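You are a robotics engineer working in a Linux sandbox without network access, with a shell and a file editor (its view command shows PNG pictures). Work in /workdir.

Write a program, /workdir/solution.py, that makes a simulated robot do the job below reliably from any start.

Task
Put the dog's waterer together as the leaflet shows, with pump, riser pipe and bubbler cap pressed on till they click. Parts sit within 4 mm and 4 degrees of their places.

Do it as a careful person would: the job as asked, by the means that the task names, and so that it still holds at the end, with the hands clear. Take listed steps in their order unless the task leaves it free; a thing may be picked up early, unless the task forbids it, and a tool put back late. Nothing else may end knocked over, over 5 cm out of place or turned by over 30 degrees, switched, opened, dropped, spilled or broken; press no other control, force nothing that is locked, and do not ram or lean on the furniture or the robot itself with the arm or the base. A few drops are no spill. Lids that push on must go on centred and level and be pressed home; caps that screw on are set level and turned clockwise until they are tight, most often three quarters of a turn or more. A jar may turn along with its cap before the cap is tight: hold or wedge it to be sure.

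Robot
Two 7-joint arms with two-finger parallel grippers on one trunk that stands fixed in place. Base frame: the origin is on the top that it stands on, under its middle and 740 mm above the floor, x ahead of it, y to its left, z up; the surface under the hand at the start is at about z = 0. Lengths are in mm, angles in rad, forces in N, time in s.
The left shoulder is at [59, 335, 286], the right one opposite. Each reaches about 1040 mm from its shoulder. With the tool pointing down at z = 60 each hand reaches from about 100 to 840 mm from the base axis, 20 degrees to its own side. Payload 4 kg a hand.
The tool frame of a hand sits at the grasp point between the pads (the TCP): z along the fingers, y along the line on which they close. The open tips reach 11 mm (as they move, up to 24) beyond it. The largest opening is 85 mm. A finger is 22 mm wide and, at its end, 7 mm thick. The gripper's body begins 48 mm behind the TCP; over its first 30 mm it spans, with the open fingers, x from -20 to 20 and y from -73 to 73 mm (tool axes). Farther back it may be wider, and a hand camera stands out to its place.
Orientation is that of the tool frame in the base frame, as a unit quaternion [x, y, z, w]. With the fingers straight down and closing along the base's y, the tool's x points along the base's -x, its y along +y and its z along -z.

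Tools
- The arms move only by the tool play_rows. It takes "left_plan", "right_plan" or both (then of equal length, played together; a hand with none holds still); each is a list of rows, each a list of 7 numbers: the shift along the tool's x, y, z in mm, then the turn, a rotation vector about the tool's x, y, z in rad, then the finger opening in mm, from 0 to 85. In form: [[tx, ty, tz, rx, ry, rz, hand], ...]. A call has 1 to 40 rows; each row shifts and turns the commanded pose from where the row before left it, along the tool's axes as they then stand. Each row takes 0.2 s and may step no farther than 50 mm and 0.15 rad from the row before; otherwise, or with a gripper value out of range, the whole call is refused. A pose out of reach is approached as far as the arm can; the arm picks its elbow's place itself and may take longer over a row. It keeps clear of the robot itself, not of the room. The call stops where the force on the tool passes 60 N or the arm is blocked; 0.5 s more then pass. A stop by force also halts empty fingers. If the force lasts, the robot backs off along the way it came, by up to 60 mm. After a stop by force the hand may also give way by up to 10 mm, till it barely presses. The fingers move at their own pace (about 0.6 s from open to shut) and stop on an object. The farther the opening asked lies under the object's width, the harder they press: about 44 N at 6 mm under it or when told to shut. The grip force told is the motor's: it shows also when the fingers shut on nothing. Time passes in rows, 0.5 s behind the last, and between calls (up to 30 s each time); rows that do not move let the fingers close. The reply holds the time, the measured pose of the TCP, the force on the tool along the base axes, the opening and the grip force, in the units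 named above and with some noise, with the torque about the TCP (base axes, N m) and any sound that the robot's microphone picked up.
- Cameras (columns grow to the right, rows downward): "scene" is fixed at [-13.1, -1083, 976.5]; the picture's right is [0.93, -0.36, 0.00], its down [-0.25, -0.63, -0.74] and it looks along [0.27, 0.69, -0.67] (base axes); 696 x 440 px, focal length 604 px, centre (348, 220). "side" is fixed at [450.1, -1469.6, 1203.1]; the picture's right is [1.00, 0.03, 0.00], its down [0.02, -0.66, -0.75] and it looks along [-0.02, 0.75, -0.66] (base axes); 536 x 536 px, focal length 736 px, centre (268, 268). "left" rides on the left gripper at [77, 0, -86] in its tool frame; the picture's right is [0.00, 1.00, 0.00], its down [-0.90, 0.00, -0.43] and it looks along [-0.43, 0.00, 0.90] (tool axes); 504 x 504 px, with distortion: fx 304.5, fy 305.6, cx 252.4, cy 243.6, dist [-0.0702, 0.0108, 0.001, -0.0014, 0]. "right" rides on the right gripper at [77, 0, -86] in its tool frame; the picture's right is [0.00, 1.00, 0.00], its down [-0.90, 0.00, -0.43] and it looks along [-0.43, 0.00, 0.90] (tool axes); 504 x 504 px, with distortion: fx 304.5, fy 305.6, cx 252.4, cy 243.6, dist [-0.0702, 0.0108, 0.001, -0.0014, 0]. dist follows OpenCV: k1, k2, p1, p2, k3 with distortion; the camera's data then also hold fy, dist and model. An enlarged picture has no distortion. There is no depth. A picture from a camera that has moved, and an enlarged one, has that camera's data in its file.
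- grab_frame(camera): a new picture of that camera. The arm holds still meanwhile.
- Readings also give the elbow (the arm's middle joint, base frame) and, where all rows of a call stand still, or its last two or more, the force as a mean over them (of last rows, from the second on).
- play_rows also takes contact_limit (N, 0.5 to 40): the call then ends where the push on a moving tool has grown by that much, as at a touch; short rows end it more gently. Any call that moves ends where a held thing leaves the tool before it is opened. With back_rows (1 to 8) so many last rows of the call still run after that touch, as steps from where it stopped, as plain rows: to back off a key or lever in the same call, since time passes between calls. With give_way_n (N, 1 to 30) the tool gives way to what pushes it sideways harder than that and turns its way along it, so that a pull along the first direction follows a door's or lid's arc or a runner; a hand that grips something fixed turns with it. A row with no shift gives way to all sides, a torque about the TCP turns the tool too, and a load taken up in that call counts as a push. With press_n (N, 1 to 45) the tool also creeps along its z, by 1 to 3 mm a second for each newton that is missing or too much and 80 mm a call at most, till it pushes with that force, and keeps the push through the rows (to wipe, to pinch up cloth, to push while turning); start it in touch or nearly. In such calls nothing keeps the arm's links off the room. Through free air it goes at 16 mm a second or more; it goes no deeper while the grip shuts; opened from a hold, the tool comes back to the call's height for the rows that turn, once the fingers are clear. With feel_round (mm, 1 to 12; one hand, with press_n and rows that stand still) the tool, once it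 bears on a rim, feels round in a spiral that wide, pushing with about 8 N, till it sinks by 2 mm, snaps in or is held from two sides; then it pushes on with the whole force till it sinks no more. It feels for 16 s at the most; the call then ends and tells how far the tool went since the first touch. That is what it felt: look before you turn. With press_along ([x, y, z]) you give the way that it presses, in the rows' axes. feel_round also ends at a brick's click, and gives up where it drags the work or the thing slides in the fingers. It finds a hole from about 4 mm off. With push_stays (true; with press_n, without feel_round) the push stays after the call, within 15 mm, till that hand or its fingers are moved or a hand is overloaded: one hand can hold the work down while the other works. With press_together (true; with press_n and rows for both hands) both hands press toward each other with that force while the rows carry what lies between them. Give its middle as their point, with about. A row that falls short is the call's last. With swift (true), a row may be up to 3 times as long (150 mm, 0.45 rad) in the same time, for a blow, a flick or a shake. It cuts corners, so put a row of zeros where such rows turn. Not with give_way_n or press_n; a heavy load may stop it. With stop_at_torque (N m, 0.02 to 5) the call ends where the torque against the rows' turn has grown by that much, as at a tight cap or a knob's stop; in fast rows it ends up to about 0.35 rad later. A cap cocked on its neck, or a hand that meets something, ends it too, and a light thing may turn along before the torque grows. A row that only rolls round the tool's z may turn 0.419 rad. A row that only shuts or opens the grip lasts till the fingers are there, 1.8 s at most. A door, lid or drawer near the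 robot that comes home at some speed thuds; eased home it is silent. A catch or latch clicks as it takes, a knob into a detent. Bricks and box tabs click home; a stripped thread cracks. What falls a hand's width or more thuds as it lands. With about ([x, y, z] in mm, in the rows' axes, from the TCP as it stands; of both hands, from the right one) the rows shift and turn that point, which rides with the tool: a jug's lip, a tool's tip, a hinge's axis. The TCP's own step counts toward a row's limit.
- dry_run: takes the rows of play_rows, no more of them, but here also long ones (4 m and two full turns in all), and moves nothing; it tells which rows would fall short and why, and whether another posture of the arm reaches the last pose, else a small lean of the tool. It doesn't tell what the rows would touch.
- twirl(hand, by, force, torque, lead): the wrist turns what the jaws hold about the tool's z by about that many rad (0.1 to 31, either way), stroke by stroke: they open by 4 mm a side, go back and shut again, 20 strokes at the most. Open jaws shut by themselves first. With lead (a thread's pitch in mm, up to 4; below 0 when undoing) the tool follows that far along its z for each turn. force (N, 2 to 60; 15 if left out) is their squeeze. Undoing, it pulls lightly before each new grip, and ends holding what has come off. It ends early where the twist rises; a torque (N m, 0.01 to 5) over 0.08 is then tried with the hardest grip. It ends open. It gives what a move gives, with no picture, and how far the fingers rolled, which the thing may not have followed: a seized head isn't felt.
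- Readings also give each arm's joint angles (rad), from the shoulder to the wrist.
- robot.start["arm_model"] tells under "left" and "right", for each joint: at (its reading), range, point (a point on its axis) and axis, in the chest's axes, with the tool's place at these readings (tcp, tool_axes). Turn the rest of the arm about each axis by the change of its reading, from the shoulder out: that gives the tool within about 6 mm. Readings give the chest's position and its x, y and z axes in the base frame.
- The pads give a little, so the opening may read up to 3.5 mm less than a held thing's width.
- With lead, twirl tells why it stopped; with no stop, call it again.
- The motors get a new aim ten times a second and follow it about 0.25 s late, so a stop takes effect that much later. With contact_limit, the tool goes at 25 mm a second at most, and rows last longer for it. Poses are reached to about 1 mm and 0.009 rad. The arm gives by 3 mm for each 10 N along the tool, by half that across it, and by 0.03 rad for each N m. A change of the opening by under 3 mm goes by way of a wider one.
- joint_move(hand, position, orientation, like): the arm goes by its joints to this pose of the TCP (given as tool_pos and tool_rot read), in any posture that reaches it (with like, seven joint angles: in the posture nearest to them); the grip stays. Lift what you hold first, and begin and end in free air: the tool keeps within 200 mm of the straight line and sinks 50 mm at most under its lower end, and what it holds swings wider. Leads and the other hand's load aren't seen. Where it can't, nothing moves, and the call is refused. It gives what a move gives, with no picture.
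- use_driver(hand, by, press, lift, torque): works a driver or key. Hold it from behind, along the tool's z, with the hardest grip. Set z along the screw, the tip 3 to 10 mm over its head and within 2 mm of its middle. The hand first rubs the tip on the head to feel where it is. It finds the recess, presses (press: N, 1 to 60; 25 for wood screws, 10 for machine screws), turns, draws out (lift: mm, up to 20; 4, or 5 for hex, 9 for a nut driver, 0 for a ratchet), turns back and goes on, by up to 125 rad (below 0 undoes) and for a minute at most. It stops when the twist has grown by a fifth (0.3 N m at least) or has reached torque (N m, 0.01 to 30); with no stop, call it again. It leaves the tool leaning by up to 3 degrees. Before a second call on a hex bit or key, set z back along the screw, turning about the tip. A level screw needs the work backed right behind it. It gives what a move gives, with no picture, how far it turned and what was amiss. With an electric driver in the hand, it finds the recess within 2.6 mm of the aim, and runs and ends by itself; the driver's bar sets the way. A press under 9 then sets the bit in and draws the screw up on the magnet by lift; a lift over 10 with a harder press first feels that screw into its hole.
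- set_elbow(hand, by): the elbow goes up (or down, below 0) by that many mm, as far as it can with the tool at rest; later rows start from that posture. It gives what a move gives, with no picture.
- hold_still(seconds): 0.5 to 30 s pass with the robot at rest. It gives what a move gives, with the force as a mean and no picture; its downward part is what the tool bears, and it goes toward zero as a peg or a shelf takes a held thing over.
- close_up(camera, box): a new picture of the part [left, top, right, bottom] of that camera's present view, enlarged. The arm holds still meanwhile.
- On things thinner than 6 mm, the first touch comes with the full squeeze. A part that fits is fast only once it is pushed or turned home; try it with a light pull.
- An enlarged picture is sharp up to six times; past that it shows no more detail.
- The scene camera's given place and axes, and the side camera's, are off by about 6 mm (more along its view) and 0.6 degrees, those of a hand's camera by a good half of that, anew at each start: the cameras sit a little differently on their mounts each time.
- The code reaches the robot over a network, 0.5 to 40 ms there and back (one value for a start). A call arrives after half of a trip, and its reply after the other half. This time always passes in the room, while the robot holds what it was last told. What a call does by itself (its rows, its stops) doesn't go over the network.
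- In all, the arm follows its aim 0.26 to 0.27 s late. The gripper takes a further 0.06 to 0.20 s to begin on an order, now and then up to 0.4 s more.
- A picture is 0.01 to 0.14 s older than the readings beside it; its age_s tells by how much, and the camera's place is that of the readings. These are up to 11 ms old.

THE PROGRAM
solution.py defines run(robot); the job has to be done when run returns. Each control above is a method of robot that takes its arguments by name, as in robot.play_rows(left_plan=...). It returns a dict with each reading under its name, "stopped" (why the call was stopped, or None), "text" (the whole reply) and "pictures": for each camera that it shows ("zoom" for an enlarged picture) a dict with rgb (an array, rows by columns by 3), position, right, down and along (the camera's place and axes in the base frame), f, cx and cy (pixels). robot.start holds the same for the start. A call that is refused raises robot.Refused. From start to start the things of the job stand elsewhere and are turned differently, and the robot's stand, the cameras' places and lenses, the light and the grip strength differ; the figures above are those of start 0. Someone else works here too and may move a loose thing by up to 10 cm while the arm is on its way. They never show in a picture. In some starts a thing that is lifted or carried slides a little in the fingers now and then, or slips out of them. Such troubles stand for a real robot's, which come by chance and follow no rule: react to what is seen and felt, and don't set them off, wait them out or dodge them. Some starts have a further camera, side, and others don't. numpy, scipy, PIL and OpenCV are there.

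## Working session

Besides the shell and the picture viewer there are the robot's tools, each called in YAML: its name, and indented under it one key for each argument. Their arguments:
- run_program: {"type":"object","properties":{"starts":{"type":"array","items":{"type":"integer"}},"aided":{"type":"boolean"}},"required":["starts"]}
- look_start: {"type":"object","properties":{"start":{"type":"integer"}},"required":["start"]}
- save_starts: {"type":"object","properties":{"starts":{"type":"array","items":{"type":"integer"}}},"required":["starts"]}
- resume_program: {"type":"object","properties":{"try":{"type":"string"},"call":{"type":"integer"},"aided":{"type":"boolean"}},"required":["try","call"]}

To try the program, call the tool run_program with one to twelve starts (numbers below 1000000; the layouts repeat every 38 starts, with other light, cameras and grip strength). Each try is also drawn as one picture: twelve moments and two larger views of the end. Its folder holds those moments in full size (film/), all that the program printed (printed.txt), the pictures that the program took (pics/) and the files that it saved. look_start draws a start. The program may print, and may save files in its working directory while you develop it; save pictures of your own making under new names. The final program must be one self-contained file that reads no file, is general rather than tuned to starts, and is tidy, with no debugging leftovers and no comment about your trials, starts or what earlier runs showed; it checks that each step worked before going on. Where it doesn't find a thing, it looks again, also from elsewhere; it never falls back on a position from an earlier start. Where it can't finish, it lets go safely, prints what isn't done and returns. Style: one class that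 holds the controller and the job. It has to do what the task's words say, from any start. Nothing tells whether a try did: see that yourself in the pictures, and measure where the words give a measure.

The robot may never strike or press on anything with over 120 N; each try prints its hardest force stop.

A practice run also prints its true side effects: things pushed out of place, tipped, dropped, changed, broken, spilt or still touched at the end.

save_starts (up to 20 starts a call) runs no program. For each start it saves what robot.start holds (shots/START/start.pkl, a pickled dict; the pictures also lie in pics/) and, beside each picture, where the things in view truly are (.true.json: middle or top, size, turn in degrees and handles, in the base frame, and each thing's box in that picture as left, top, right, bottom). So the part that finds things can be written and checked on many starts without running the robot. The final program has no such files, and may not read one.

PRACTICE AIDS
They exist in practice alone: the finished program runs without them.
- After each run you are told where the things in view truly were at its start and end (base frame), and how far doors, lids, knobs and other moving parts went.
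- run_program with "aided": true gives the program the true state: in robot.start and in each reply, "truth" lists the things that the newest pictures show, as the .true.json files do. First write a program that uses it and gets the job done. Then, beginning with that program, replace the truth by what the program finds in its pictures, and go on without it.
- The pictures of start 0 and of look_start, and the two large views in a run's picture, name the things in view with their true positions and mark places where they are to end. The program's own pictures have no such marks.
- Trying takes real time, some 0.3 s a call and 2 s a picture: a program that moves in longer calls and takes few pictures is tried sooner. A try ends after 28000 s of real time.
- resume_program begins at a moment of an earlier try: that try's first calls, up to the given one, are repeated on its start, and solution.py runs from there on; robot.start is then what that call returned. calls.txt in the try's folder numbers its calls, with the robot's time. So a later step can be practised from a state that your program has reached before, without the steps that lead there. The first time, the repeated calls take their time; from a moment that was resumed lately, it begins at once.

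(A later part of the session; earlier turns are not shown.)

```bash
cd /workdir; wc -l src/*.py; cat src/00_head.py src/10_arm.py src/20_move.py
```

```text
   91 src/00_head.py
  207 src/10_arm.py
  138 src/20_move.py
  269 src/30_see.py
  155 src/40_find.py
  172 src/45_fallen.py
  429 src/50_handle.py
  125 src/60_job.py
 1586 total
"""Puts the dog's waterer together: pump, foam ring, riser pipe, tray, filter, dish, bubbler cap.

Every part is a body of revolution. Parts are found by colour in the hand cameras' pictures and
measured by fitting their outlines to enlarged pictures. Lengths are in mm, angles in rad.
"""
import functools
import heapq
import itertools

import cv2
import numpy as np
from numpy.lib.stride_tricks import sliding_window_view
from scipy.optimize import least_squares
from scipy.spatial.transform import Rotation

UP = np.array([0.0, 0.0, 1.0])
SIDE = {"left": 1.0, "right": -1.0}
OTHER = {"left": "right", "right": "left"}
ORDER = ("pump", "ring", "pipe", "tray", "filter", "dish", "cap")

# profile: half section as (radius, height); rims: circles and walls: cylinders that show as edges;
# bands: where it can be gripped, as width and height of the fingertips (None: end to end), the best first;
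# entry, seat: height of its foot where it meets its mate and where it rests; clicks: whether it snaps on.
PARTS = {
    "basin": dict(
        profile=[(0, 0), (95.5, 0), (95.5, 78), (94, 80), (90.3, 80), (88, 58), (79.6, 58), (79.6, 53), (88, 53),
                 (88, 7.8), (29, 7.8), (29, 13), (23, 13), (21.7, 11), (21.7, 7.8), (0, 7.8)],
        rims=[(93.9, 80), (90.3, 80), (28.95, 13), (23.05, 13)], walls=[], colour="filled", seat=0.0),
    "pump": dict(
        profile=[(0, 0), (21, 0), (21, 27), (19, 30), (4.8, 30), (4.8, 40), (3.7, 42), (0, 42)],
        rims=[(20.95, 27), (19, 30), (4.8, 40), (3.7, 42), (20.8, 0.2)], walls=[(21, 2, 26), (4.8, 31, 39)],
        colour="dark", bands=[(42, 12), (9.6, 32), (42, None)], entry=13.0, seat=7.8, mate="basin", clicks=True),
    "ring": dict(
        profile=[(23.25, 0), (29, 0), (29, 24), (21.7, 24), (21.7, 2.2)],
        rims=[(28.95, 24), (21.7, 24), (28.9, 0), (23.25, 0), (21.7, 2.2)], walls=[(29, 1, 23)],
        colour="yellow", bands=[(58, 6)], entry=50.0, seat=13.0, mate="pump", clicks=False),
    "pipe": dict(
        profile=[(4.6, 0), (12, 0), (12, 13), (7, 13), (7, 73.5), (5.8, 76), (4.6, 76)],
        rims=[(11.9, 0), (4.8, 0), (12, 13), (4.6, 76), (6.1, 76)], walls=[(12, 1, 12), (7, 15, 73)],
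        colour="pale", bands=[(14, 42), (14, 54), (14, 15), (76, None)],
        entry=50.0, seat=38.2, mate="pump", clicks=True),
    "tray": dict(
        profile=[(8.7, 0), (87, 0), (87, 10), (84.5, 10), (84.5, 3), (14, 3), (14, 17.5), (12.5, 20), (8.7, 20)],
        rims=[(87.2, 10), (84.4, 10), (8.7, 20), (12.5, 20), (8.7, 3), (14, 3)], walls=[],
        colour="pale", bands=[(28, 5.5)], entry=114.2, seat=58.3, mate="pipe", clicks=False),
    "filter": dict(
        profile=[(14.7, 0), (78, 0), (78, 8), (20, 8), (20, 18), (14.7, 18)],
        rims=[(78, 8.3), (74, 8.5), (20, 18), (14.7, 18)], walls=[],
        colour="carbon", bands=[(40, 9.5)], entry=80.0, seat=60.9, mate="tray", clicks=False),
    "dish": dict(
        profile=[(8.7, 0), (96, 0), (96, 12), (94, 12), (93, 4), (16, 6), (16, 24), (8.7, 24)],
        rims=[(96, 12.4), (94, 12), (16, 24), (8.7, 24)], walls=[],
        colour="grey", bands=[(32, 9)], entry=114.2, seat=74.1, mate="pipe", clicks=False),
    "cap": dict(
        profile=[(0, 12), (7.2, 12), (7.2, 0), (14, 0), (14, 13), (23, 13), (23, 20.5), (4, 25.8), (0, 25.8)],
        rims=[(23, 20.5), (23, 13.4), (4, 25.8), (14, 0), (7.2, 0)], walls=[(14, 1, 12), (23, 14, 20)],
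        colour="green", bands=[(46, 6)], entry=114.2, seat=102.2, mate="pipe", clicks=True),
}
for _part in PARTS.values():
    _part["radius"], _part["height"] = np.max(_part["profile"], axis=0)
DISCS = ("tray", "filter", "dish")

LEAFLET = (420.0, 193.0, 265.0)     # width, depth and height of the leaning sheet
WRIST = 309.5                       # from the grasp point back to the wrist's centre
HEADINGS = np.radians(np.arange(0, 360, 10))
PARKS = {"left": np.array([330.0, 300.0, 300.0]), "right": np.array([350.0, -400.0, 290.0])}
LOOKOUTS = [("left", 370, 225, -90), ("right", 370, -220, -90), ("right", 380, -340, 90), ("right", 340, -500, 90),
            ("left", 400, 320, -90), ("right", 270, -560, 0), ("left", 350, 150, 90), ("right", 330, -130, 10),
            ("right", 420, -400, -140), ("left", 380, 310, 20)]     # hand, x, y and the camera's heading in degrees
CELL, MAP_CORNER, MAP_SIZE = 2.0, np.array([-240.0, -1000.0]), (920, 630)   # maps of the table
FOUND, FAINT = 0.62, 0.45           # share of an outline that has to lie on edges: in plain view, and in poor view


class Assembler:
    """Controller for both arms, and the job."""

    def __init__(self, robot):
        self.robot = robot
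        self.state = robot.start
        self.arms = {hand: self.read_arm(hand) for hand in SIDE}
        self.opening = {hand: 85.0 for hand in SIDE}
        self.mount = {hand: np.zeros(6) for hand in SIDE}
        self.offset = {hand: np.zeros(3) for hand in SIDE}
        self.lens = {hand: self.view_of(robot.start["pictures"][hand], hand) for hand in SIDE}
        self.place = {}
        self.leaflet = None
        self.walls = np.array([640.0, 430.0])
        self.done = []
        self.held = None
        self.sounds = []
        self.sections = {}

    # ------------------------------------------------------------------ arm geometry

    def read_arm(self, hand):
        """The arm's joint axes and tool pose in the base frame."""
        model = self.robot.start["arm_model"][hand]
        chest = np.array(self.robot.start["chest position"])
        axes = np.array(model["axis"])
        return dict(at=np.array(model["at"]), range=np.array(model["range"]),
                    points=np.array(model["point"]) + chest, tcp=np.array(model["tcp"]) + chest,
                    axes=axes / np.linalg.norm(axes, axis=1, keepdims=True),
                    tool=Rotation.from_matrix(np.array(model["tool_axes"]).T).as_matrix())

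    @staticmethod
    def turn(vector):
        return cv2.Rodrigues(np.asarray(vector, float))[0]

    @staticmethod
    def turn_of(matrix):
        return Rotation.from_matrix(matrix).as_rotvec()

    @staticmethod
    def wrap(angle):
        return (angle + np.pi) % (2 * np.pi) - np.pi

    def attitude(self, heading, lean=0.0):
        """Tool pointing down, camera towards heading; a positive lean tips the wrist that way too."""
        return self.turn(UP * heading) @ self.turn([0, lean, 0]) @ np.diag([1.0, -1.0, -1.0])

    @staticmethod
    def heading_of(axes):
        return np.arctan2(axes[0, 1], -axes[1, 1])

    def shoulder(self, hand):
        points = self.arms[hand]["points"]
        return np.array([points[0, 0], points[0, 1], points[1, 2]])

    def bearing(self, hand, point):
        away = point[:2] - self.shoulder(hand)[:2]
        return np.arctan2(away[1], away[0])

    def forward(self, hand, joints):
        """Tool position and axes, and the joints' points and axes."""
        arm = self.arms[hand]
        axes, shift, points, lines = np.eye(3), np.zeros(3), [], []
        for point, axis, angle in zip(arm["points"], arm["axes"], joints - arm["at"]):
            points.append(axes @ point + shift)
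            lines.append(axes @ axis)
            step = self.turn(axis * angle)
            shift = shift + axes @ (point - step @ point)
            axes = axes @ step
        return axes @ arm["tcp"] + shift, axes @ arm["tool"], np.array(points), np.array(lines)

    def posture(self, hand, position, axes):
        """Joint angles that reach the pose with the elbow on top, or None."""
        arm = self.arms[hand]
        swing = arm["axes"][0, 2] * self.bearing(hand, position - WRIST * axes[:, 2])
        joints = np.array([swing, 0.3, 0.0, 1.8, 0.0, 1.0, 0.0])
        _, tool, _, lines = self.forward(hand, joints)
        joints[6] = np.arctan2(np.cross(tool[:, 1], axes[:, 1]) @ lines[6], tool[:, 1] @ axes[:, 1])
        for _ in range(25):
            tcp, tool, points, lines = self.forward(hand, joints)
            error = np.r_[position - tcp, 300 * self.turn_of(axes @ tool.T)]
            if np.linalg.norm(error) < 0.5:
                room = np.minimum(joints - arm["range"][:, 0], arm["range"][:, 1] - joints)
                return joints if (room > [0.1, 0.1, 0.1, 0.015, 0.1, 0.05, 0.3]).all() else None
            jacobian = np.c_[np.cross(lines, tcp - points), 300 * lines].T
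            jacobian[:, 2] = 0
            step = jacobian.T @ np.linalg.solve(jacobian @ jacobian.T + 100 * np.eye(6), error)
            joints += np.clip(step, -0.4, 0.4)
        return None

    def within_reach(self, hand, position, axes):
        """Whether a pose suits the arm's length and roll, and keeps away from where the other arm is parked."""
        wrist = position - WRIST * axes[:, 2]
        other = np.linspace(self.shoulder(OTHER[hand]), PARKS[OTHER[hand]], 6)
        return (250 < np.linalg.norm(wrist - self.shoulder(hand)) < 715
                and abs(self.roll_of(hand, position, axes)) < 2.6
                and np.linalg.norm((other[:, None] - [position, wrist])[..., :2], axis=2).min() > 180)

    @staticmethod
    def tip_reach(opening):
        """How far the fingertips stand out beyond the grasp point."""
        return float(np.interp(opening, [0, 14, 28, 42, 58, 72, 85], [24.2, 24.2, 23.7, 22.3, 19.2, 15.4, 11]))

    def hand_balls(self, opening):
        """The hand as balls (x, y, z, radius) in the tool frame."""
        tip, half = self.tip_reach(opening), opening / 2
        balls = [(0, 0, -72, 24), (0, 0, -105, 40), (0, 0, -150, 42), (0, 0, -200, 40), (0, 0, -255, 48),
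                 (0, 0, -WRIST, 62), (82, 0, -96, 21), (55, 0, -105, 15), (-40, 0, -100, 22)]
        for side in (-1, 1):
            balls += [(x, side * (half + 4), tip - z, 6) for x in (-5.5, 5.5) for z in (6, 18, 30)]
            balls += [(0, side * (half + 13), tip - 50, 18), (0, side * 54, -62, 19), (0, side * 54, -85, 17),
                      (0, side * 26, -66, 21), (57, side * 25, -145, 24)]
        return np.array(balls, float)

    def load_balls(self):
        """The hand and the outermost points of the part that it holds, as balls in the tool frame."""
        hull = self.hull(self.held["name"], self.held["pose"])
        return np.r_[self.hand_balls(self.held["width"]), np.c_[hull, np.zeros(len(hull))]]

    # ------------------------------------------------------------------ room

    def gaps_to(self, name, pose, points):
        """How far points are from the body of a part; below zero inside it."""
        if name not in self.sections:
            section = np.zeros((640, 560), np.uint8)
            profile = np.array([(r or -3, z + 40) for r, z in PARTS[name]["profile"]])
            cv2.fillPoly(section, [np.round((profile * 4 - 0.5) * 16).astype(np.int32)], 1, shift=4)
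            outside, inside = (cv2.distanceTransform(mask, cv2.DIST_L2, 5) for mask in (1 - section, section))
            self.sections[name] = (outside - inside) / 4
        offsets = points - pose[0]
        height = offsets @ pose[1]
        radius = np.sqrt(np.maximum(np.einsum("...i,...i", offsets, offsets) - height ** 2, 0))
        cells = (4 * height + 160).astype(int).clip(0, 639), (4 * radius).astype(int).clip(0, 559)
        return self.sections[name][cells] + np.hypot((radius - 140).clip(0), (np.abs(height - 40) - 80).clip(0))

    def clearance(self, centres, radii, ignore=()):
        """The least gap between some balls and all that stands around. Fingertips may come down to the table."""
        x, y, z = centres.T
        low, high = centres.min(axis=0), centres.max(axis=0)
        far, left = self.walls
        gaps = [np.where(radii > 6, z, np.inf)]
        for name, pose in self.place.items():
            middle = self.middle(name, pose)
            edge = middle + PARTS[name]["radius"] + 10
            far, left = max(far, edge[0]), max(left, edge[1])
            if name not in ignore and ((low < middle + 180) & (high > middle - 180)).all():
                gaps.append(self.gaps_to(name, pose, centres))
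        for px, py, radius, top in [(*self.shoulder(hand)[:2], 50, 345) for hand in SIDE] + [(-10, 0, 85, 110)]:
            gaps.append(np.hypot((np.hypot(x - px, y - py) - radius).clip(0), (z - top).clip(0)))
        if self.leaflet is not None:
            width, depth, height = LEAFLET
            back, across, _ = ((centres - [*self.leaflet[:2], 0]) @ self.turn(UP * self.leaflet[2])).T
            front = (z * depth - back * height) / np.hypot(depth, height)
            gaps.append(np.max([front, -back, np.abs(across) - width / 2, z - height], axis=0) - 9)
            far = max(far, self.leaflet[0] + depth + 25)
        shelf = np.maximum(np.maximum(far - 170 - x, 655 - z), y + 150)
        gaps += [far - x, left - y, shelf]
        return float((np.min(gaps, axis=0) - radii).min())

    def pose_clearance(self, poses, balls, ignore=()):
        """The least gap of balls in the tool frame over several tool poses."""
        centres = np.concatenate([position + balls[:, :3] @ axes.T for position, axes in poses])
        return self.clearance(centres, np.tile(balls[:, 3], len(poses)), ignore)

    def swing_clearance(self, hand, begin, end):
        """The hand's least gap while the joints go evenly from one posture to another."""
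        poses = [self.forward(hand, begin + share * (end - begin))[:2] for share in np.linspace(0, 1, 25)]
        if self.held and self.held["hand"] == hand:
            return self.pose_clearance(poses, self.load_balls(), [self.held["name"]])
        return self.pose_clearance(poses, self.hand_balls(self.opening[hand]))

    def roll_of(self, hand, position, axes):
        """The camera's heading, counted from the arm's own direction."""
        return self.wrap(self.heading_of(axes) - self.bearing(hand, position - WRIST * axes[:, 2]))

    @staticmethod
    def lean_of(axes, axis=UP):
        """The angle between the tool and the way down an axis."""
        return float(np.arccos(np.clip(-axes[:, 2] @ axis, -1, 1)))

    @staticmethod
    def way_out(axes):
        """The most upward direction that keeps a part midway between the fingers."""
        way = UP - axes[2, 1] * axes[:, 1]
        return way / np.linalg.norm(way)

    def best_way(self, position, axes, balls, ignore, slanted):
        """The least gap on the better way up from a pose, and its direction; if slanted, it may follow the tool."""
        ways = [(0, self.way_out(axes))] + [(3, -axes[:, 2])] * bool(slanted and -0.97 < axes[2, 2] < -0.7)
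        gaps = [self.pose_clearance([(position + length * way, axes) for length in (0, 8, 18, 30, 45, 60, 80, 100)],
                                    balls, ignore) for _, way in ways]
        best = int(np.argmax([min(gap, 8) - penalty * (gaps[0] > 0) for gap, (penalty, _) in zip(gaps, ways)]))
        return gaps[best], ways[best][1]

    def choose_pose(self, hands, attitudes, position_for, balls, ignore, roll=None, slanted=False):
        """The reachable pose with the most room and the least cost, or None.

        attitudes are pairs of cost and axes, and position_for(axes) gives the grasp point or None.
        The result holds cost, hand, position, axes and the direction in which the pose is free to be left.
        """
        wanted = {hand: 1.6 * SIDE[hand] if roll is None else roll for hand in hands}
        queue = []
        for cost, axes in attitudes:
            position = position_for(axes)
            for rank, hand in enumerate(hands):
                if position is not None and self.within_reach(hand, position, axes):
                    total = cost + 2 * abs(self.roll_of(hand, position, axes) - wanted[hand]) + 40 * rank
                    heapq.heappush(queue, (total, len(queue), hand, position, axes, None))
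        while queue:
            cost, number, hand, position, axes, way = heapq.heappop(queue)
            if way is None:
                gap, way = self.best_way(position, axes, balls, ignore, slanted)
                if gap > 0:
                    cost += 0.5 * max(0, 25 - gap) + 6 * max(0, 7 - gap)
                    heapq.heappush(queue, (cost, number, hand, position, axes, way))
            elif (low := self.posture(hand, position, axes)) is not None:
                high = self.posture(hand, position + 100 * way, axes)
                if high is not None and np.abs(high - low).max() < 0.9:
                    return cost, hand, position, axes, way
        return None

    @staticmethod
    def hands_for(point):
        """Both hands, the nearer one first."""
        return ["left", "right"] if point[1] > 0 else ["right", "left"]

    # ------------------------------------------------------------------ motion

    def pose(self, hand):
        return (np.array(self.state[hand + "_tool_pos"]) - self.offset[hand],
                Rotation.from_quat(self.state[hand + "_tool_rot"]).as_matrix())

    def joints(self, hand):
        return np.array(self.state[hand + "_joint angles"], float)

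    def command(self, control, **arguments):
        """Calls one of the robot's moving controls; returns why it stopped, or None."""
        try:
            self.state = getattr(self.robot, control)(**arguments)
        except self.robot.Refused as refusal:
            raise RuntimeError(f"{control} was refused: {refusal}") from None
        self.sounds += [sound.strip() for sound in (self.state.get("heard") or "").split(",") if sound.strip()]
        return self.state["stopped"]

    def play(self, hand, rows, **options):
        """Plays rows of six numbers at the present opening; returns why it stopped, or None."""
        rows = [[*map(float, row), float(self.opening[hand])] for row in rows]
        for first in range(0, len(rows), 40):
            if self.command("play_rows", **{hand + "_plan": rows[first:first + 40]}, **options):
                return self.state["stopped"]
        return None

    def rows_through(self, hand, poses):
        """The rows that take the tool from where it is through the given poses."""
        rows, (position, axes) = [], self.pose(hand)
        for next_position, next_axes in poses:
            rows.append(np.r_[(next_position - position) @ axes, self.turn_of(axes.T @ next_axes)])
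            position, axes = next_position, next_axes
        return rows

    def line(self, begin, end, step):
        """Poses from begin (left out) to end, at most step apart."""
        shift, turn = end[0] - begin[0], self.turn_of(begin[1].T @ end[1])
        count = int(max(np.linalg.norm(shift) / step, np.linalg.norm(turn) / 0.12)) + 1
        return [(begin[0] + share * shift, begin[1] @ self.turn(share * turn))
                for share in np.arange(1, count + 1) / count]

    def glide(self, hand, position, axes=None, step=30.0, rest=0, **options):
        """Moves the tool in a straight line; returns why it stopped, or None."""
        begin = self.pose(hand)
        poses = self.line(begin, (position, begin[1] if axes is None else axes), step)
        return self.play(hand, self.rows_through(hand, poses) + [np.zeros(6)] * rest, **options)

    def go(self, hand, position, axes=None, step=30.0, **options):
        """A straight move on which nothing should be met."""
        stopped = self.glide(hand, position, axes, step, **options)
        if stopped:
            raise RuntimeError(f"the {hand} hand was stopped: {stopped}")

    def settle(self, hand, position, axes):
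        """Corrects what the joints' friction leaves of the way to a pose."""
        for _ in range(4):
            now, now_axes = self.pose(hand)
            error, twist = position - now, self.turn_of(now_axes.T @ axes)
            if np.hypot(*error[:2]) < 0.6 and abs(error[2]) < 1.0 and np.linalg.norm(twist) < 0.01:
                break
            self.go(hand, now + 0.6 * error, now_axes @ self.turn(0.6 * twist))

    def nudge(self, hand, shift):
        """Shifts the commanded pose a little; gives the force on the tool afterwards."""
        self.play(hand, [np.r_[shift @ self.pose(hand)[1], 0, 0, 0]] + [np.zeros(6)] * 4)
        return np.array(self.state.get(hand + "_mean force", self.state[hand + "_wrist_force"]))

    def set_fingers(self, hand, opening):
        self.opening[hand] = opening
        self.play(hand, [np.zeros(6)] * 2)

    def route(self, hand, position, axes):
        """The least gap on the best way through free air to a pose, and the postures to pass on it."""
        goal = self.posture(hand, position, axes)
        if goal is None:
            raise RuntimeError(f"the {hand} hand cannot reach {np.round(position)}")
        begin, goal = tuple(self.joints(hand)), tuple(goal)

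        @functools.cache
        def gap_on(first, second):
            return self.swing_clearance(hand, np.array(first), np.array(second))

        enough = min(20, gap_on(begin, begin) - 3, gap_on(goal, goal) - 3)
        if gap_on(begin, goal) >= enough:
            return max(gap_on(begin, goal), 0), []
        vias = []
        for share, (upper, bend) in itertools.product((0.5, 0.15, 0.85), ((0.05, 1.85), (-0.15, 2.05), (0.3, 1.6))):
            swing, *_, roll = np.array(begin) * (1 - share) + np.array(goal) * share
            vias.append((swing, upper, 0.0, bend, 0.0, np.pi - upper - bend, roll))
        first, last = (self.posture(hand, point + 90 * UP, attitude)
                       for point, attitude in (self.pose(hand), (position, axes)))
        ways = []
        for stops in itertools.product((None, first), (None, *vias), (None, last)):
            stops = [tuple(stop) for stop in stops if stop is not None]
            ways.append((min(enough, *map(gap_on, [begin, *stops], [*stops, goal])), stops))
        gap, stops = max(ways, key=lambda way: way[0] - len(way[1]))
        return gap - min(enough, 0), [np.array(stop) for stop in stops]

    def swing(self, hand, position, axes):
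        """Takes the hand through free air to a pose, with the elbow on top."""
        gap, vias = self.route(hand, position, axes)
        if gap < -6:
            raise RuntimeError(f"the {hand} hand has no free way to {np.round(position)}")
        stops = [(position, axes, self.posture(hand, position, axes))]
        stops += [(*self.forward(hand, via)[:2], via) for via in reversed(vias)]
        refusals = 0
        while stops:
            position, axes, like = stops[-1]
            try:
                stopped = self.command("joint_move", hand=hand, position=(position + self.offset[hand]).tolist(),
                                       orientation=Rotation.from_matrix(axes).as_quat().tolist(), like=like.tolist())
            except RuntimeError:
                refusals += 1
                if refusals > 3:
                    raise
                halfway = (self.joints(hand) + like) / 2
                stops.append((*self.forward(hand, halfway)[:2], halfway))
                continue
            if stopped:
                raise RuntimeError(f"the {hand} arm was stopped: {stopped}")
            stops.pop()

    def rise(self, hand, height):
        """Takes the hand straight up to a height, slowly at first."""
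        begin = position, axes = self.pose(hand)
        if position[2] < height - 2:
            slow = (position + UP * min(14, height - position[2]), axes)
            poses = self.line(begin, slow, 5) + self.line(slow, (np.r_[position[:2], height], axes), 22)
            stopped = self.play(hand, self.rows_through(hand, poses))
            if stopped:
                raise RuntimeError(f"the {hand} hand was stopped: {stopped}")

    def park(self, hand):
        """Takes a hand out of the other one's way."""
        if np.linalg.norm(self.pose(hand)[0] - PARKS[hand]) > 30:
            self.rise(hand, 160)
            self.swing(hand, PARKS[hand], self.attitude(SIDE[hand] * np.pi / 2))
```

```bash
cd /workdir; cat src/30_see.py src/40_find.py
```

```text
    # ------------------------------------------------------------------ pictures

    def view_of(self, picture, hand=None):
        """A picture with its camera's data and, for a hand's camera, the state of that hand."""
        view = dict(rgb=np.asarray(picture["rgb"]), hand=hand, eye=np.array(picture["position"], float),
                    axes=np.array([picture[key] for key in ("right", "down", "along")], float).T,
                    focal=np.array([picture["f"], picture.get("fy", picture["f"])], float),
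                    centre=np.array([picture["cx"], picture["cy"]]) - 0.5, dist=picture.get("dist"))
        if hand:
            view["eye"] -= self.offset[hand]
            view.update(tool=self.pose(hand), opening=self.state[hand + "_opening"])
        return view

    def view_from(self, hand, position, axes):
        """The data that a hand's camera would have with the tool at this pose."""
        view = self.lens[hand]
        change = axes @ view["tool"][1].T
        return dict(view, eye=position + change @ (view["eye"] - view["tool"][0]), axes=change @ view["axes"],
                    tool=(position, axes), opening=self.opening[hand])

    def look(self, hand, point=None, radius=None):
        """A picture from a hand's camera; with a point, enlarged to what lies round it."""
        self.play(hand, [np.zeros(6)])
        if point is None:
            return self.view_of(self.robot.grab_frame(camera=hand)["pictures"][hand], hand)
        view = self.view_from(hand, *self.pose(hand))
        size = np.array(view["rgb"].shape[1::-1])
        half = int(np.clip(1.15 * radius * self.scale(view, point), size.min() / 12, size.min() / 2))
        corner = np.clip(self.project(view, point).astype(int) - half, 0, size - 2 * half)
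        box = [*corner.tolist(), *(corner + 2 * half).tolist()]
        return self.view_of(self.robot.close_up(camera=hand, box=box)["pictures"]["zoom"], hand)

    def camera(self, view, mount=None):
        """The camera's place and axes, corrected for how it sits on its mount."""
        if not view["hand"]:
            return view["eye"], view["axes"]
        mount = self.mount[view["hand"]] if mount is None else mount
        return view["eye"] + view["axes"] @ mount[:3], view["axes"] @ self.turn(mount[3:])

    def project(self, view, points, mount=None):
        """The pixels at which points appear."""
        eye, axes = self.camera(view, mount)
        local = (points - eye) @ axes
        depth = np.maximum(local[..., 2], 1e-3)
        x, y = np.clip(local[..., 0] / depth, -3, 3), np.clip(local[..., 1] / depth, -3, 3)
        x = np.where(local[..., 2] > 1, x, 3)
        if view["dist"] is not None:
            k1, k2, p1, p2, k3 = view["dist"]
            r2 = x * x + y * y
            gain = 1 + r2 * (k1 + r2 * (k2 + r2 * k3))
            x, y = (x * gain + 2 * p1 * x * y + p2 * (r2 + 2 * x * x),
                    y * gain + 2 * p2 * x * y + p1 * (r2 + 2 * y * y))
        return np.stack([x, y], axis=-1) * view["focal"] + view["centre"]

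    def scale(self, view, point):
        """Pixels to the millimetre at a point."""
        eye, axes = self.camera(view)
        return view["focal"][0] / max((point - eye) @ axes[:, 2], 20.0)

    def in_sight(self, view, points, margin=1.0):
        """Which points lie within the picture and not behind the hand's own fingers."""
        pixels = self.project(view, points)
        seen = ((pixels > 4) & (pixels < np.array(view["rgb"].shape[1::-1]) - 5)).all(axis=-1)
        if not view["hand"]:
            return seen
        position, axes = view["tool"]
        tip, half = self.tip_reach(view["opening"]), view["opening"] / 2
        eye = (self.camera(view)[0] - position) @ axes
        rays = (points - position) @ axes - eye
        rays[np.abs(rays) < 1e-9] = 1e-9
        boxes = [((-20, -75, -120), (20, 75, -46))]
        for side in (-1, 1):
            boxes += [((-11, side * half, tip - 40), (11, side * (half + 8), tip)),
                      ((-14, side * (half + 6), tip - 40), (14, side * (half + 15), tip - 12)),
                      ((-20, side * min(half, 22), -48), (20, side * 73, tip - 36))]
        for box in boxes:
            first = (np.min(box, axis=0) - margin - eye) / rays
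            second = (np.max(box, axis=0) + margin - eye) / rays
            enter, leave = np.minimum(first, second).max(axis=-1), np.maximum(first, second).min(axis=-1)
            seen &= ~((enter < leave) & (enter < 1) & (leave > 0))
        return seen

    # ------------------------------------------------------------------ fitting outlines

    @staticmethod
    def circle(radius, height, angles):
        return np.c_[radius * np.cos(angles), radius * np.sin(angles), np.full(len(angles), float(height))]

    @staticmethod
    def frame_of(axis):
        """Axes of a frame whose z is the given one."""
        first = np.cross([0.0, 1.0, 0.0] if abs(axis[1]) < 0.9 else [1.0, 0.0, 0.0], axis)
        first /= np.linalg.norm(first)
        return np.c_[first, np.cross(axis, first), axis]

    def hidden_by(self, name, pose, points, eye):
        """Which points the body of a part hides from the eye."""
        rays = (eye - points) / np.linalg.norm(eye - points, axis=1, keepdims=True)
        offsets = self.middle(name, pose) - points
        size = np.hypot(PARTS[name]["radius"], PARTS[name]["height"] / 2)
        hidden = np.linalg.norm(np.cross(offsets, rays), axis=1) < size
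        farthest = np.linalg.norm(offsets, axis=1).max(initial=0) + size
        steps = np.r_[np.arange(0.8, 12, 0.8), np.arange(12, farthest, 2.0)]
        path = points[hidden, None] + rays[hidden, None] * steps[:100, None]
        hidden[hidden] = (self.gaps_to(name, pose, path) < -0.3).any(axis=1)
        return hidden

    def outline(self, name, pose, view, among=(), stride=1):
        """Points on a part's visible edges, and the edges' normals in the picture."""
        frame, eye = self.frame_of(pose[1]), self.camera(view)[0]
        points, along = [], []
        for radius, height in PARTS[name]["rims"]:
            angles = np.linspace(0, 2 * np.pi, int(np.clip(5 * radius, 30, 140)), endpoint=False)
            points.append(self.circle(radius, height, angles))
            along.append(self.circle(1, 0, angles + np.pi / 2))
        x, y, _ = (eye - pose[0]) @ frame
        for radius, low, high in PARTS[name]["walls"]:
            if np.hypot(x, y) > 1.2 * radius:
                angles = np.arctan2(y, x) + np.array([-1, 1]) * np.arccos(radius / np.hypot(x, y))
                for height in np.arange(low, high, 2.0):
                    points.append(self.circle(radius, height, angles))
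                    along.append([UP, UP])
        points, along = (np.concatenate(values)[::stride] @ frame.T for values in (points, along))
        points += pose[0]
        keep = self.in_sight(view, points)
        for body, body_pose in ((name, pose), *among):
            keep &= ~self.hidden_by(body, body_pose, points, eye)
        points, along = points[keep], along[keep]
        tangents = self.project(view, points + 0.1 * along) - self.project(view, points)
        return points, tangents[:, ::-1] * [1, -1] / (np.linalg.norm(tangents, axis=1, keepdims=True) + 1e-9)

    @staticmethod
    def tones(view, blur):
        """The picture, smoothed, with its dark tones spread out."""
        if blur not in view:
            view[blur] = cv2.GaussianBlur(16 * np.sqrt(view["rgb"].astype(np.float32) + 4), (0, 0), blur)
        return view[blur]

    def find_edges(self, view, pixels, normals, reach):
        """The strongest edge within reach pixels along each normal, and a weight for it."""
        steps = np.arange(-reach - 1.5, reach + 1.6, 0.5)
        grid = (pixels[:, None] + normals[:, None] * steps[:, None]).astype(np.float32)
        tones = cv2.remap(self.tones(view, 1.0), grid[..., 0], grid[..., 1], cv2.INTER_LINEAR,
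                          borderMode=cv2.BORDER_REPLICATE)
        slope = np.linalg.norm(tones[:, 4:] - tones[:, :-4], axis=2)
        before, middle, after = slope[:, :-2], slope[:, 1:-1], slope[:, 2:]
        peaks = np.where((middle >= before) & (middle > after), middle, 0)
        best = (np.arange(len(pixels)), (np.sqrt(peaks) * (1 - 0.5 * (steps[3:-3] / reach) ** 2)).argmax(axis=1))
        bend = np.minimum(before[best] - 2 * middle[best] + after[best], -1e-6)
        offset = steps[3:-3][best[1]] + np.clip(0.25 * (before[best] - after[best]) / bend, -0.25, 0.25)
        return pixels + normals * offset[:, None], np.clip((peaks[best] - 2.5) / 6, 0, 1)

    @staticmethod
    def in_glare(view, pixels):
        """Which pixels are burnt out, so that an edge there is shifted or does not show at all."""
        columns, rows = np.round(pixels).astype(int).T
        return view["rgb"][rows, columns].min(axis=1) > 244

    def edge_layers(self, view, blur):
        """For each of 16 directions of an edge's normal, a picture of how plain such an edge is, from 0 to 1."""
        gx, gy = (blur * cv2.Scharr(self.tones(view, blur), -1, *order, scale=1 / 16) for order in ((1, 0), (0, 1)))
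        xx, xy, yy = (np.einsum("ijk,ijk->ij", *pair) for pair in ((gx, gx), (gx, gy), (gy, gy)))
        across = np.sqrt(np.abs([(xx + yy) / 2 + (xx - yy) / 2 * cos + xy * sin
                                 for cos, sin, _ in self.circle(1, 0, np.arange(16) * np.pi / 8).astype(np.float32)]))
        strength = np.maximum(across - 1.5 * np.roll(across, 8, axis=0), 0)
        return strength / (strength + 20)

    @staticmethod
    def layer_of(normals):
        return np.round(np.arctan2(normals[:, 1], normals[:, 0]) * 16 / np.pi).astype(int) % 16

    def best_change(self, outlines, move, spread):
        """Tries a grid of changes of pose and gives the one that lays the outlines best on edges."""
        free, sights = np.flatnonzero(spread), []
        for view, points, normals in outlines:
            points, normals = points[::1 + len(points) // 260], normals[::1 + len(points) // 260]
            pixels = self.project(view, points)
            nudged = [self.project(view, move(points, 0.01 * spread * np.eye(6)[k])) for k in free]
            slopes = 100 * (np.array(nudged) - pixels)
            sights.append((view, pixels, normals, slopes, self.scale(view, points.mean(axis=0))))
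        travel = np.max([np.abs((slopes * normals).sum(axis=2)).mean(axis=1) / scale
                         for _, _, normals, slopes, scale in sights], axis=0)
        step = max(1 / sights[0][-1], travel.max() / 35)
        while np.prod(2 * (travel // step) + 1) > 9000:
            step *= 1.1
        grid = np.array(list(itertools.product(*(np.arange(-n, n + 1) / max(n, 1) for n in travel // step))))
        score = 0
        for view, pixels, normals, slopes, scale in sights:
            layers = self.edge_layers(view, round(1.1 * max(step * scale, 1), 1))
            columns, rows = ((pixels[:, k] + 0.5 + grid @ slopes[..., k]).astype(int).clip(0, layers.shape[2 - k] - 1)
                             for k in (0, 1))
            score = score + layers[self.layer_of(normals), rows, columns].mean(axis=1)
        change = np.zeros(6)
        change[free] = grid[(score * (1 - 0.03 * (grid ** 2).sum(axis=1))).argmax()] * spread[free]
        return change

    def fit(self, name, views, pose, spread, axes=None, pivot=None, among=()):
        """Lays a part's outline on pictures of it; gives its pose and the share of the outline found.

        spread tells how far the part may be from pose: along the three axes, and about them at pivot.
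        """
        spread, axes = np.array(spread, float), np.eye(3) if axes is None else axes
        pivot = pose[0] if pivot is None else pivot
        free = np.flatnonzero(spread)

        def move(points, change):
            return pivot + (points - pivot) @ self.turn(axes @ change[3:]).T + axes @ change[:3]

        def moved(change):
            return move(pose[0], change), self.turn(axes @ change[3:]) @ pose[1]

        outlines = [(view, *self.outline(name, pose, view, among)) for view in views]
        if min(len(points) for _, points, _ in outlines) < 20:
            return pose, 0.0
        change = self.best_change(outlines, move, spread)
        for reach in (1.5, 1.0, 0.6, 0.5, 0.4):
            sights = []
            for view in views:
                points, normals = self.outline(name, moved(change), view, among)
                if not len(points):
                    continue
                pixels, scale = self.project(view, points), self.scale(view, points.mean(axis=0))
                found, weight = self.find_edges(view, pixels, normals, max(2.5, round(reach * scale)))
                rest = pivot + (points - pivot - axes @ change[:3]) @ self.turn(axes @ change[3:])
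                nudged = [self.project(view, move(rest, change + 0.01 * spread * np.eye(6)[k])) for k in free]
                slope = 100 * ((np.array(nudged) - pixels) * normals).sum(axis=2).T / scale
                miss, glare = ((found - pixels) * normals).sum(axis=1) / scale, self.in_glare(view, pixels)
                sights.append((slope, miss, weight, glare, max(0.3, 0.9 / scale) * (1 + 0.7 * glare)))
            if not sights:
                return pose, 0.0
            slope, miss, weight, glare, limit = map(np.concatenate, zip(*sights))
            step = np.zeros(len(free))
            for _ in range(6):
                trust = weight / (limit ** 2 * (1 + ((miss - slope @ step) / (1.5 * reach * limit)) ** 2))
                step = np.linalg.solve(slope.T @ (slope * trust[:, None]) + 10 * np.eye(len(free)),
                                       slope.T @ (trust * miss) - 10 * change[free] / spread[free])
            change[free] += step * spread[free]
        hits = (np.abs(miss - slope @ step) < limit) & (weight > 0.15)
        return moved(change), float(hits.sum() / max((hits | ~glare).sum(), 0.65 * len(hits)))

    def solve_mount(self, hand, views):
        """Finds how a hand's camera sits from pictures of the basin; gives the share of its outline found."""
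        foot, sightings = self.place["basin"][0], []
        self.mount[hand] = np.zeros(6)
        for view in views:
            pose, _ = self.fit("basin", [view], (foot, UP), (14, 14, 8, 0, 0, 0))
            sightings.append(self.fit("basin", [view], pose, (2, 2, 3, 0.02, 0.02, 0))[0])
        units = np.array([4, 4, 4, 0.007, 0.007, 0.007, 10, 10])
        guess = np.zeros(8)
        for reach in (0.8, 0.8, 0.6):
            edges = []
            for view, pose in zip(views, sightings):
                points, normals = self.outline("basin", pose, view)
                scale = self.scale(view, pose[0] + 40 * UP)
                found, weight = self.find_edges(view, self.project(view, points), normals, max(2.5, reach * scale))
                edges.append((view, (points - pose[0]) @ self.frame_of(pose[1]), found, normals, weight, scale))

            def misses(values):
                mount, middle = (values * units)[:6], foot + np.r_[(values * units)[6:], 0]
                return np.concatenate([((self.project(view, middle + local, mount) - found) * normals).sum(axis=1)
                                       * weight / scale for view, local, found, normals, weight, scale in edges]
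                                      + [0.3 * values])

            guess = least_squares(misses, least_squares(misses, guess).x, loss="cauchy", f_scale=0.15).x
            self.mount[hand] = (guess * units)[:6]
            sightings = [(foot + np.r_[(guess * units)[6:], 0], UP)] * len(views)
        self.place["basin"] = sightings[0]
        return min(self.fit("basin", [view], sightings[0], (0.01, 0.01, 0, 0, 0, 0))[1] for view in views)

    # ------------------------------------------------------------------ finding things

    def colour_map(self, view):
        """A picture laid out on the table's plane: how well each cell shows each colour, and which cells count."""
        rows, columns = np.mgrid[:MAP_SIZE[0], :MAP_SIZE[1]]
        cells = np.dstack([MAP_CORNER[0] + CELL * columns, MAP_CORNER[1] + CELL * rows, 0 * rows])
        pixels = self.project(view, cells).astype(np.float32)
        seen = np.kron(self.in_sight(view, cells[1::2, 1::2], 4.0), np.ones((2, 2), bool))
        rgb = cv2.remap(view["rgb"].astype(np.float32), pixels[..., 0], pixels[..., 1], cv2.INTER_LINEAR)
        red, green, blue = np.moveaxis(np.log(6 + rgb), 2, 0)
        warm, yellow = red - green, green - blue
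        wood = seen & (np.abs(warm - 0.17) < 0.16) & (np.abs(yellow - 0.33) < 0.16)
        wood &= (np.abs(cells[..., 0] - 350) < 300) & (np.abs(cells[..., 1] + 90) < 520)
        warm, yellow, light = (tone - (np.median(tone[wood]) if wood.sum() > 300 else usual)
                               for tone, usual in ((warm, 0.16), (yellow, 0.31), (green, 4.95)))

        def ramp(value, none, full):
            return ((value - none) / (full - none)).clip(0, 1)

        cold = -0.47 * warm - 0.88 * yellow
        grey = ramp(cold, 0.1, 0.18) * ramp(warm, -0.38, -0.28)
        teal = ramp(warm, -0.33, -0.45) * ramp(np.abs(yellow + 0.27), 0.14, 0.08)
        dark = grey * ramp(light, -0.25, -0.5)
        eye = self.camera(view)[0]
        for hand in SIDE:
            column = self.circle(52, 0, HEADINGS) + self.shoulder(hand) * [1, 1, 0]
            seen &= ~self.shade(eye, [np.r_[column, column + 330 * UP]])
        sheet = dict(view=view, rgb=rgb, hand=None, eye=eye, axes=np.diag([1.0, 1.0, -1.0]), dist=None,
                     focal=np.full(2, eye[2] / CELL), centre=(eye[:2] - MAP_CORNER) / CELL, seen=seen,
                     wood=ramp(np.hypot(warm, yellow), 0.2, 0.11), grey=grey, dark=dark,
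                     pale=grey * ramp(light, -0.6, -0.25), carbon=np.maximum(dark, teal),
                     blue=ramp(warm, -0.25, -0.35) * ramp(yellow, -0.29, -0.37),
                     yellow=ramp(yellow, 0.2, 0.4) * ramp(warm, -0.35, -0.2),
                     green=ramp(warm, -0.3, -0.45) * ramp(yellow, -0.17, -0.05))
        sheet["filled"] = np.max([sheet[PARTS[name]["colour"]] for name in self.done] + [sheet["blue"]], axis=0)
        return sheet

    @staticmethod
    def cell_of(eye, points):
        """Where on the map (column, row) points appear from the eye."""
        stretch = eye[2] / np.maximum(eye[2] - points[..., 2:], 0.08 * eye[2])
        return (eye[:2] + (points[..., :2] - eye[:2]) * stretch - MAP_CORNER) / CELL

    def shade(self, eye, bodies):
        """The cells that convex bodies, each given by its corners, hide from the eye."""
        mask = np.zeros(MAP_SIZE, np.uint8)
        for corners in bodies:
            eighths = np.round(8 * self.cell_of(eye, corners)).astype(np.int32)
            cv2.fillConvexPoly(mask, cv2.convexHull(eighths), 1, shift=3)
        return mask > 0

    def silhouette(self, eye, name, pose):
        """The cells that a part hides from the eye."""
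        angles, frame = np.linspace(0, 2 * np.pi, 21), self.frame_of(pose[1])
        rings = [pose[0] + self.circle(max(radius - CELL / 2, 0), height, angles) @ frame.T
                 for radius, height in PARTS[name]["profile"]]
        pairs = list(zip(rings, rings[1:] + rings[:1]))
        if name == "ring":
            return self.shade(eye, [np.r_[a[k:k + 2], b[k:k + 2]] for a, b in pairs for k in range(20)])
        return self.shade(eye, [np.r_[a, b] for a, b in pairs])

    def find_leaflet(self, maps):
        """Finds the leaflet by its front edge; tells whether it was there."""
        width, depth, height = LEAFLET
        across = np.r_[np.linspace(-1, 1, 13) * (width / 2 - 8), [-width / 2 + 8, width / 2 - 8] * 2]
        paper = np.c_[np.full(17, 7.0), across, np.full(17, 7 * height / depth)]
        table = np.r_[np.c_[np.full(13, -9.0), across[:13], np.zeros(13)],
                      [(-2, side * (width / 2 + out), 0) for side in (-1, 1) for out in (8, 12, 22)]]
        signs = np.r_[-np.ones(len(paper)), np.ones(len(table))]
        best = np.array([510.0, 0.0, 0.0])
        for spans, counts in (((180, 380, 0.45), (31, 65, 19)), ((16, 24, 0.06), (13, 17, 9))):
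            grid = best + np.array(list(itertools.product(*map(np.linspace, np.negative(spans), spans, counts))))
            back, side, up = np.r_[paper, table].T
            cos, sin = np.cos(grid[:, 2:]), np.sin(grid[:, 2:])
            points = np.dstack([grid[:, :1] + cos * back - sin * side, grid[:, 1:2] + sin * back + cos * side,
                                np.tile(up, (len(grid), 1))])
            total = count = 0
            for sheet in maps:
                spots = self.cell_of(sheet["eye"], points).round().astype(int).clip(0, np.array(MAP_SIZE[::-1]) - 1)
                cells = spots[..., 1], spots[..., 0]
                total = total + (2 * cv2.blur(sheet["wood"], (5, 5))[cells] - 1) * signs * sheet["seen"][cells]
                count = count + sheet["seen"][cells]
            votes = total / np.maximum(count, 1)
            score = np.minimum(votes[:, signs < 0].mean(axis=1), votes[:, signs > 0].mean(axis=1)) + votes.mean(axis=1)
            best = grid[score.argmax()]
        if score.max() > 0.9:
            self.leaflet = best
        return score.max() > 0.9

    def without_leaflet(self, sheet):
        """A map on which the leaflet and its drawings do not count."""
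        width, depth, height = LEAFLET
        corners = np.array([(back, side * (width / 2 + 4), up) for side in (-1, 1)
                            for back, up in ((-4, 0), (depth, 0), (depth, height))])
        corners = corners @ self.turn(UP * self.leaflet[2]).T + [*self.leaflet[:2], 0]
        return dict(sheet, seen=sheet["seen"] & ~self.shade(sheet["eye"], [corners]))

    def match(self, sheet, name, pose, reach):
        """Shifts a part's silhouette to where it best covers its colour; gives score, share in sight and pose."""
        inside = self.silhouette(sheet["eye"], name, pose)
        x, y, width, height = cv2.boundingRect(inside.astype(np.uint8))
        border, reach = 5, int(reach / CELL)
        margin = border + reach
        if not width or min(x, y) < margin or x + width + margin > MAP_SIZE[1] or y + height + margin > MAP_SIZE[0]:
            return 0.0, 0.0, pose
        inside = inside[y - border:y + height + border, x - border:x + width + border].astype(np.float32)
        round_it = cv2.dilate(inside, cv2.getStructuringElement(cv2.MORPH_ELLIPSE, (2 * border + 1,) * 2)) - inside
        window = np.s_[y - margin:y + height + margin, x - margin:x + width + margin]
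        seen = sheet["seen"][window].astype(np.float32)
        colour = seen * sheet[PARTS[name]["colour"]][window].astype(np.float32)
        hits, area, spill, rim = (cv2.matchTemplate(layer, mask, cv2.TM_CCORR) / mask.sum()
                                  for mask in (inside, round_it) for layer in (colour, seen))
        score = (hits / np.maximum(area, 0.55) - spill / np.maximum(rim, 0.3)) * (0.8 + 0.2 * area)
        row, column = np.unravel_index(score.argmax(), score.shape)
        shrink = 1 - self.middle(name, pose)[2] / sheet["eye"][2]
        shift = CELL * shrink * np.array([column - reach, row - reach, 0])
        return float(score[row, column]), float(area[reach, reach]), (pose[0] + shift, pose[1])

    def spots_of(self, sheet, name, height):
        """Places at some height where a patch of a part's colour and size shows."""
        colour = (sheet[PARTS[name]["colour"]] * sheet["seen"]).astype(np.float32)
        size = PARTS[name]["radius"] / CELL
        near, far = (cv2.blur(cv2.blur(colour, (int(k * size),) * 2), (int(k * size),) * 2) for k in (1.1, 2.8))
        patch, spots = near - far, []
        for _ in range(5):
            _, strength, _, (column, row) = cv2.minMaxLoc(patch)
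            if strength < 0.08:
                break
            cv2.circle(patch, (column, row), int(1.5 * size + 8), 0, -1)
            cell = MAP_CORNER + CELL * np.array([column, row])
            spots.append(cell + (sheet["eye"][:2] - cell) * height / sheet["eye"][2])
        return [np.r_[spot, height] for spot in spots if -90 < spot[0] < 800 and -790 < spot[1] < 620]

    def find(self, name, maps, known, doubt=3.0):
        """Looks for a part on the maps, clear of the known ones; gives its pose or None."""
        radius, guesses = PARTS[name]["radius"], []
        for sheet in maps:
            for spot in self.spots_of(sheet, name, PARTS[name]["height"] / 2):
                pose = self.match(sheet, name, (spot * [1, 1, 0], UP), 16 + 0.4 * radius)[2]
                score, _, pose = self.match(sheet, name, pose, 8)
                free = all(np.hypot(*(pose[0] - self.place[other][0])[:2]) > radius + PARTS[other]["radius"] - 8
                           for other in known)
                if score > 0.35 and free:
                    guesses.append((score, pose, sheet))
        results = []
        for score, pose, sheet in sorted(guesses, key=lambda guess: -guess[0])[:6]:
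            scores, shares = np.array([self.match(other, name, pose, 5 * doubt)[:2] for other in maps]).T
            pose, share = self.fit(name, [sheet["view"]], pose, (4, 4, doubt, 0, 0, 0))
            slide = (sheet["eye"] - pose[0]) * pose[0][2] / (sheet["eye"][2] - pose[0][2])
            agreed = scores @ shares ** 2 / (shares @ shares + 1e-6)
            if share > 0.45:
                results.append((score + agreed + share, (pose[0] - slide, pose[1])))
        rating, pose = max(results, key=lambda result: result[0], default=(0, None))
        return pose if rating > 1.55 else None
```

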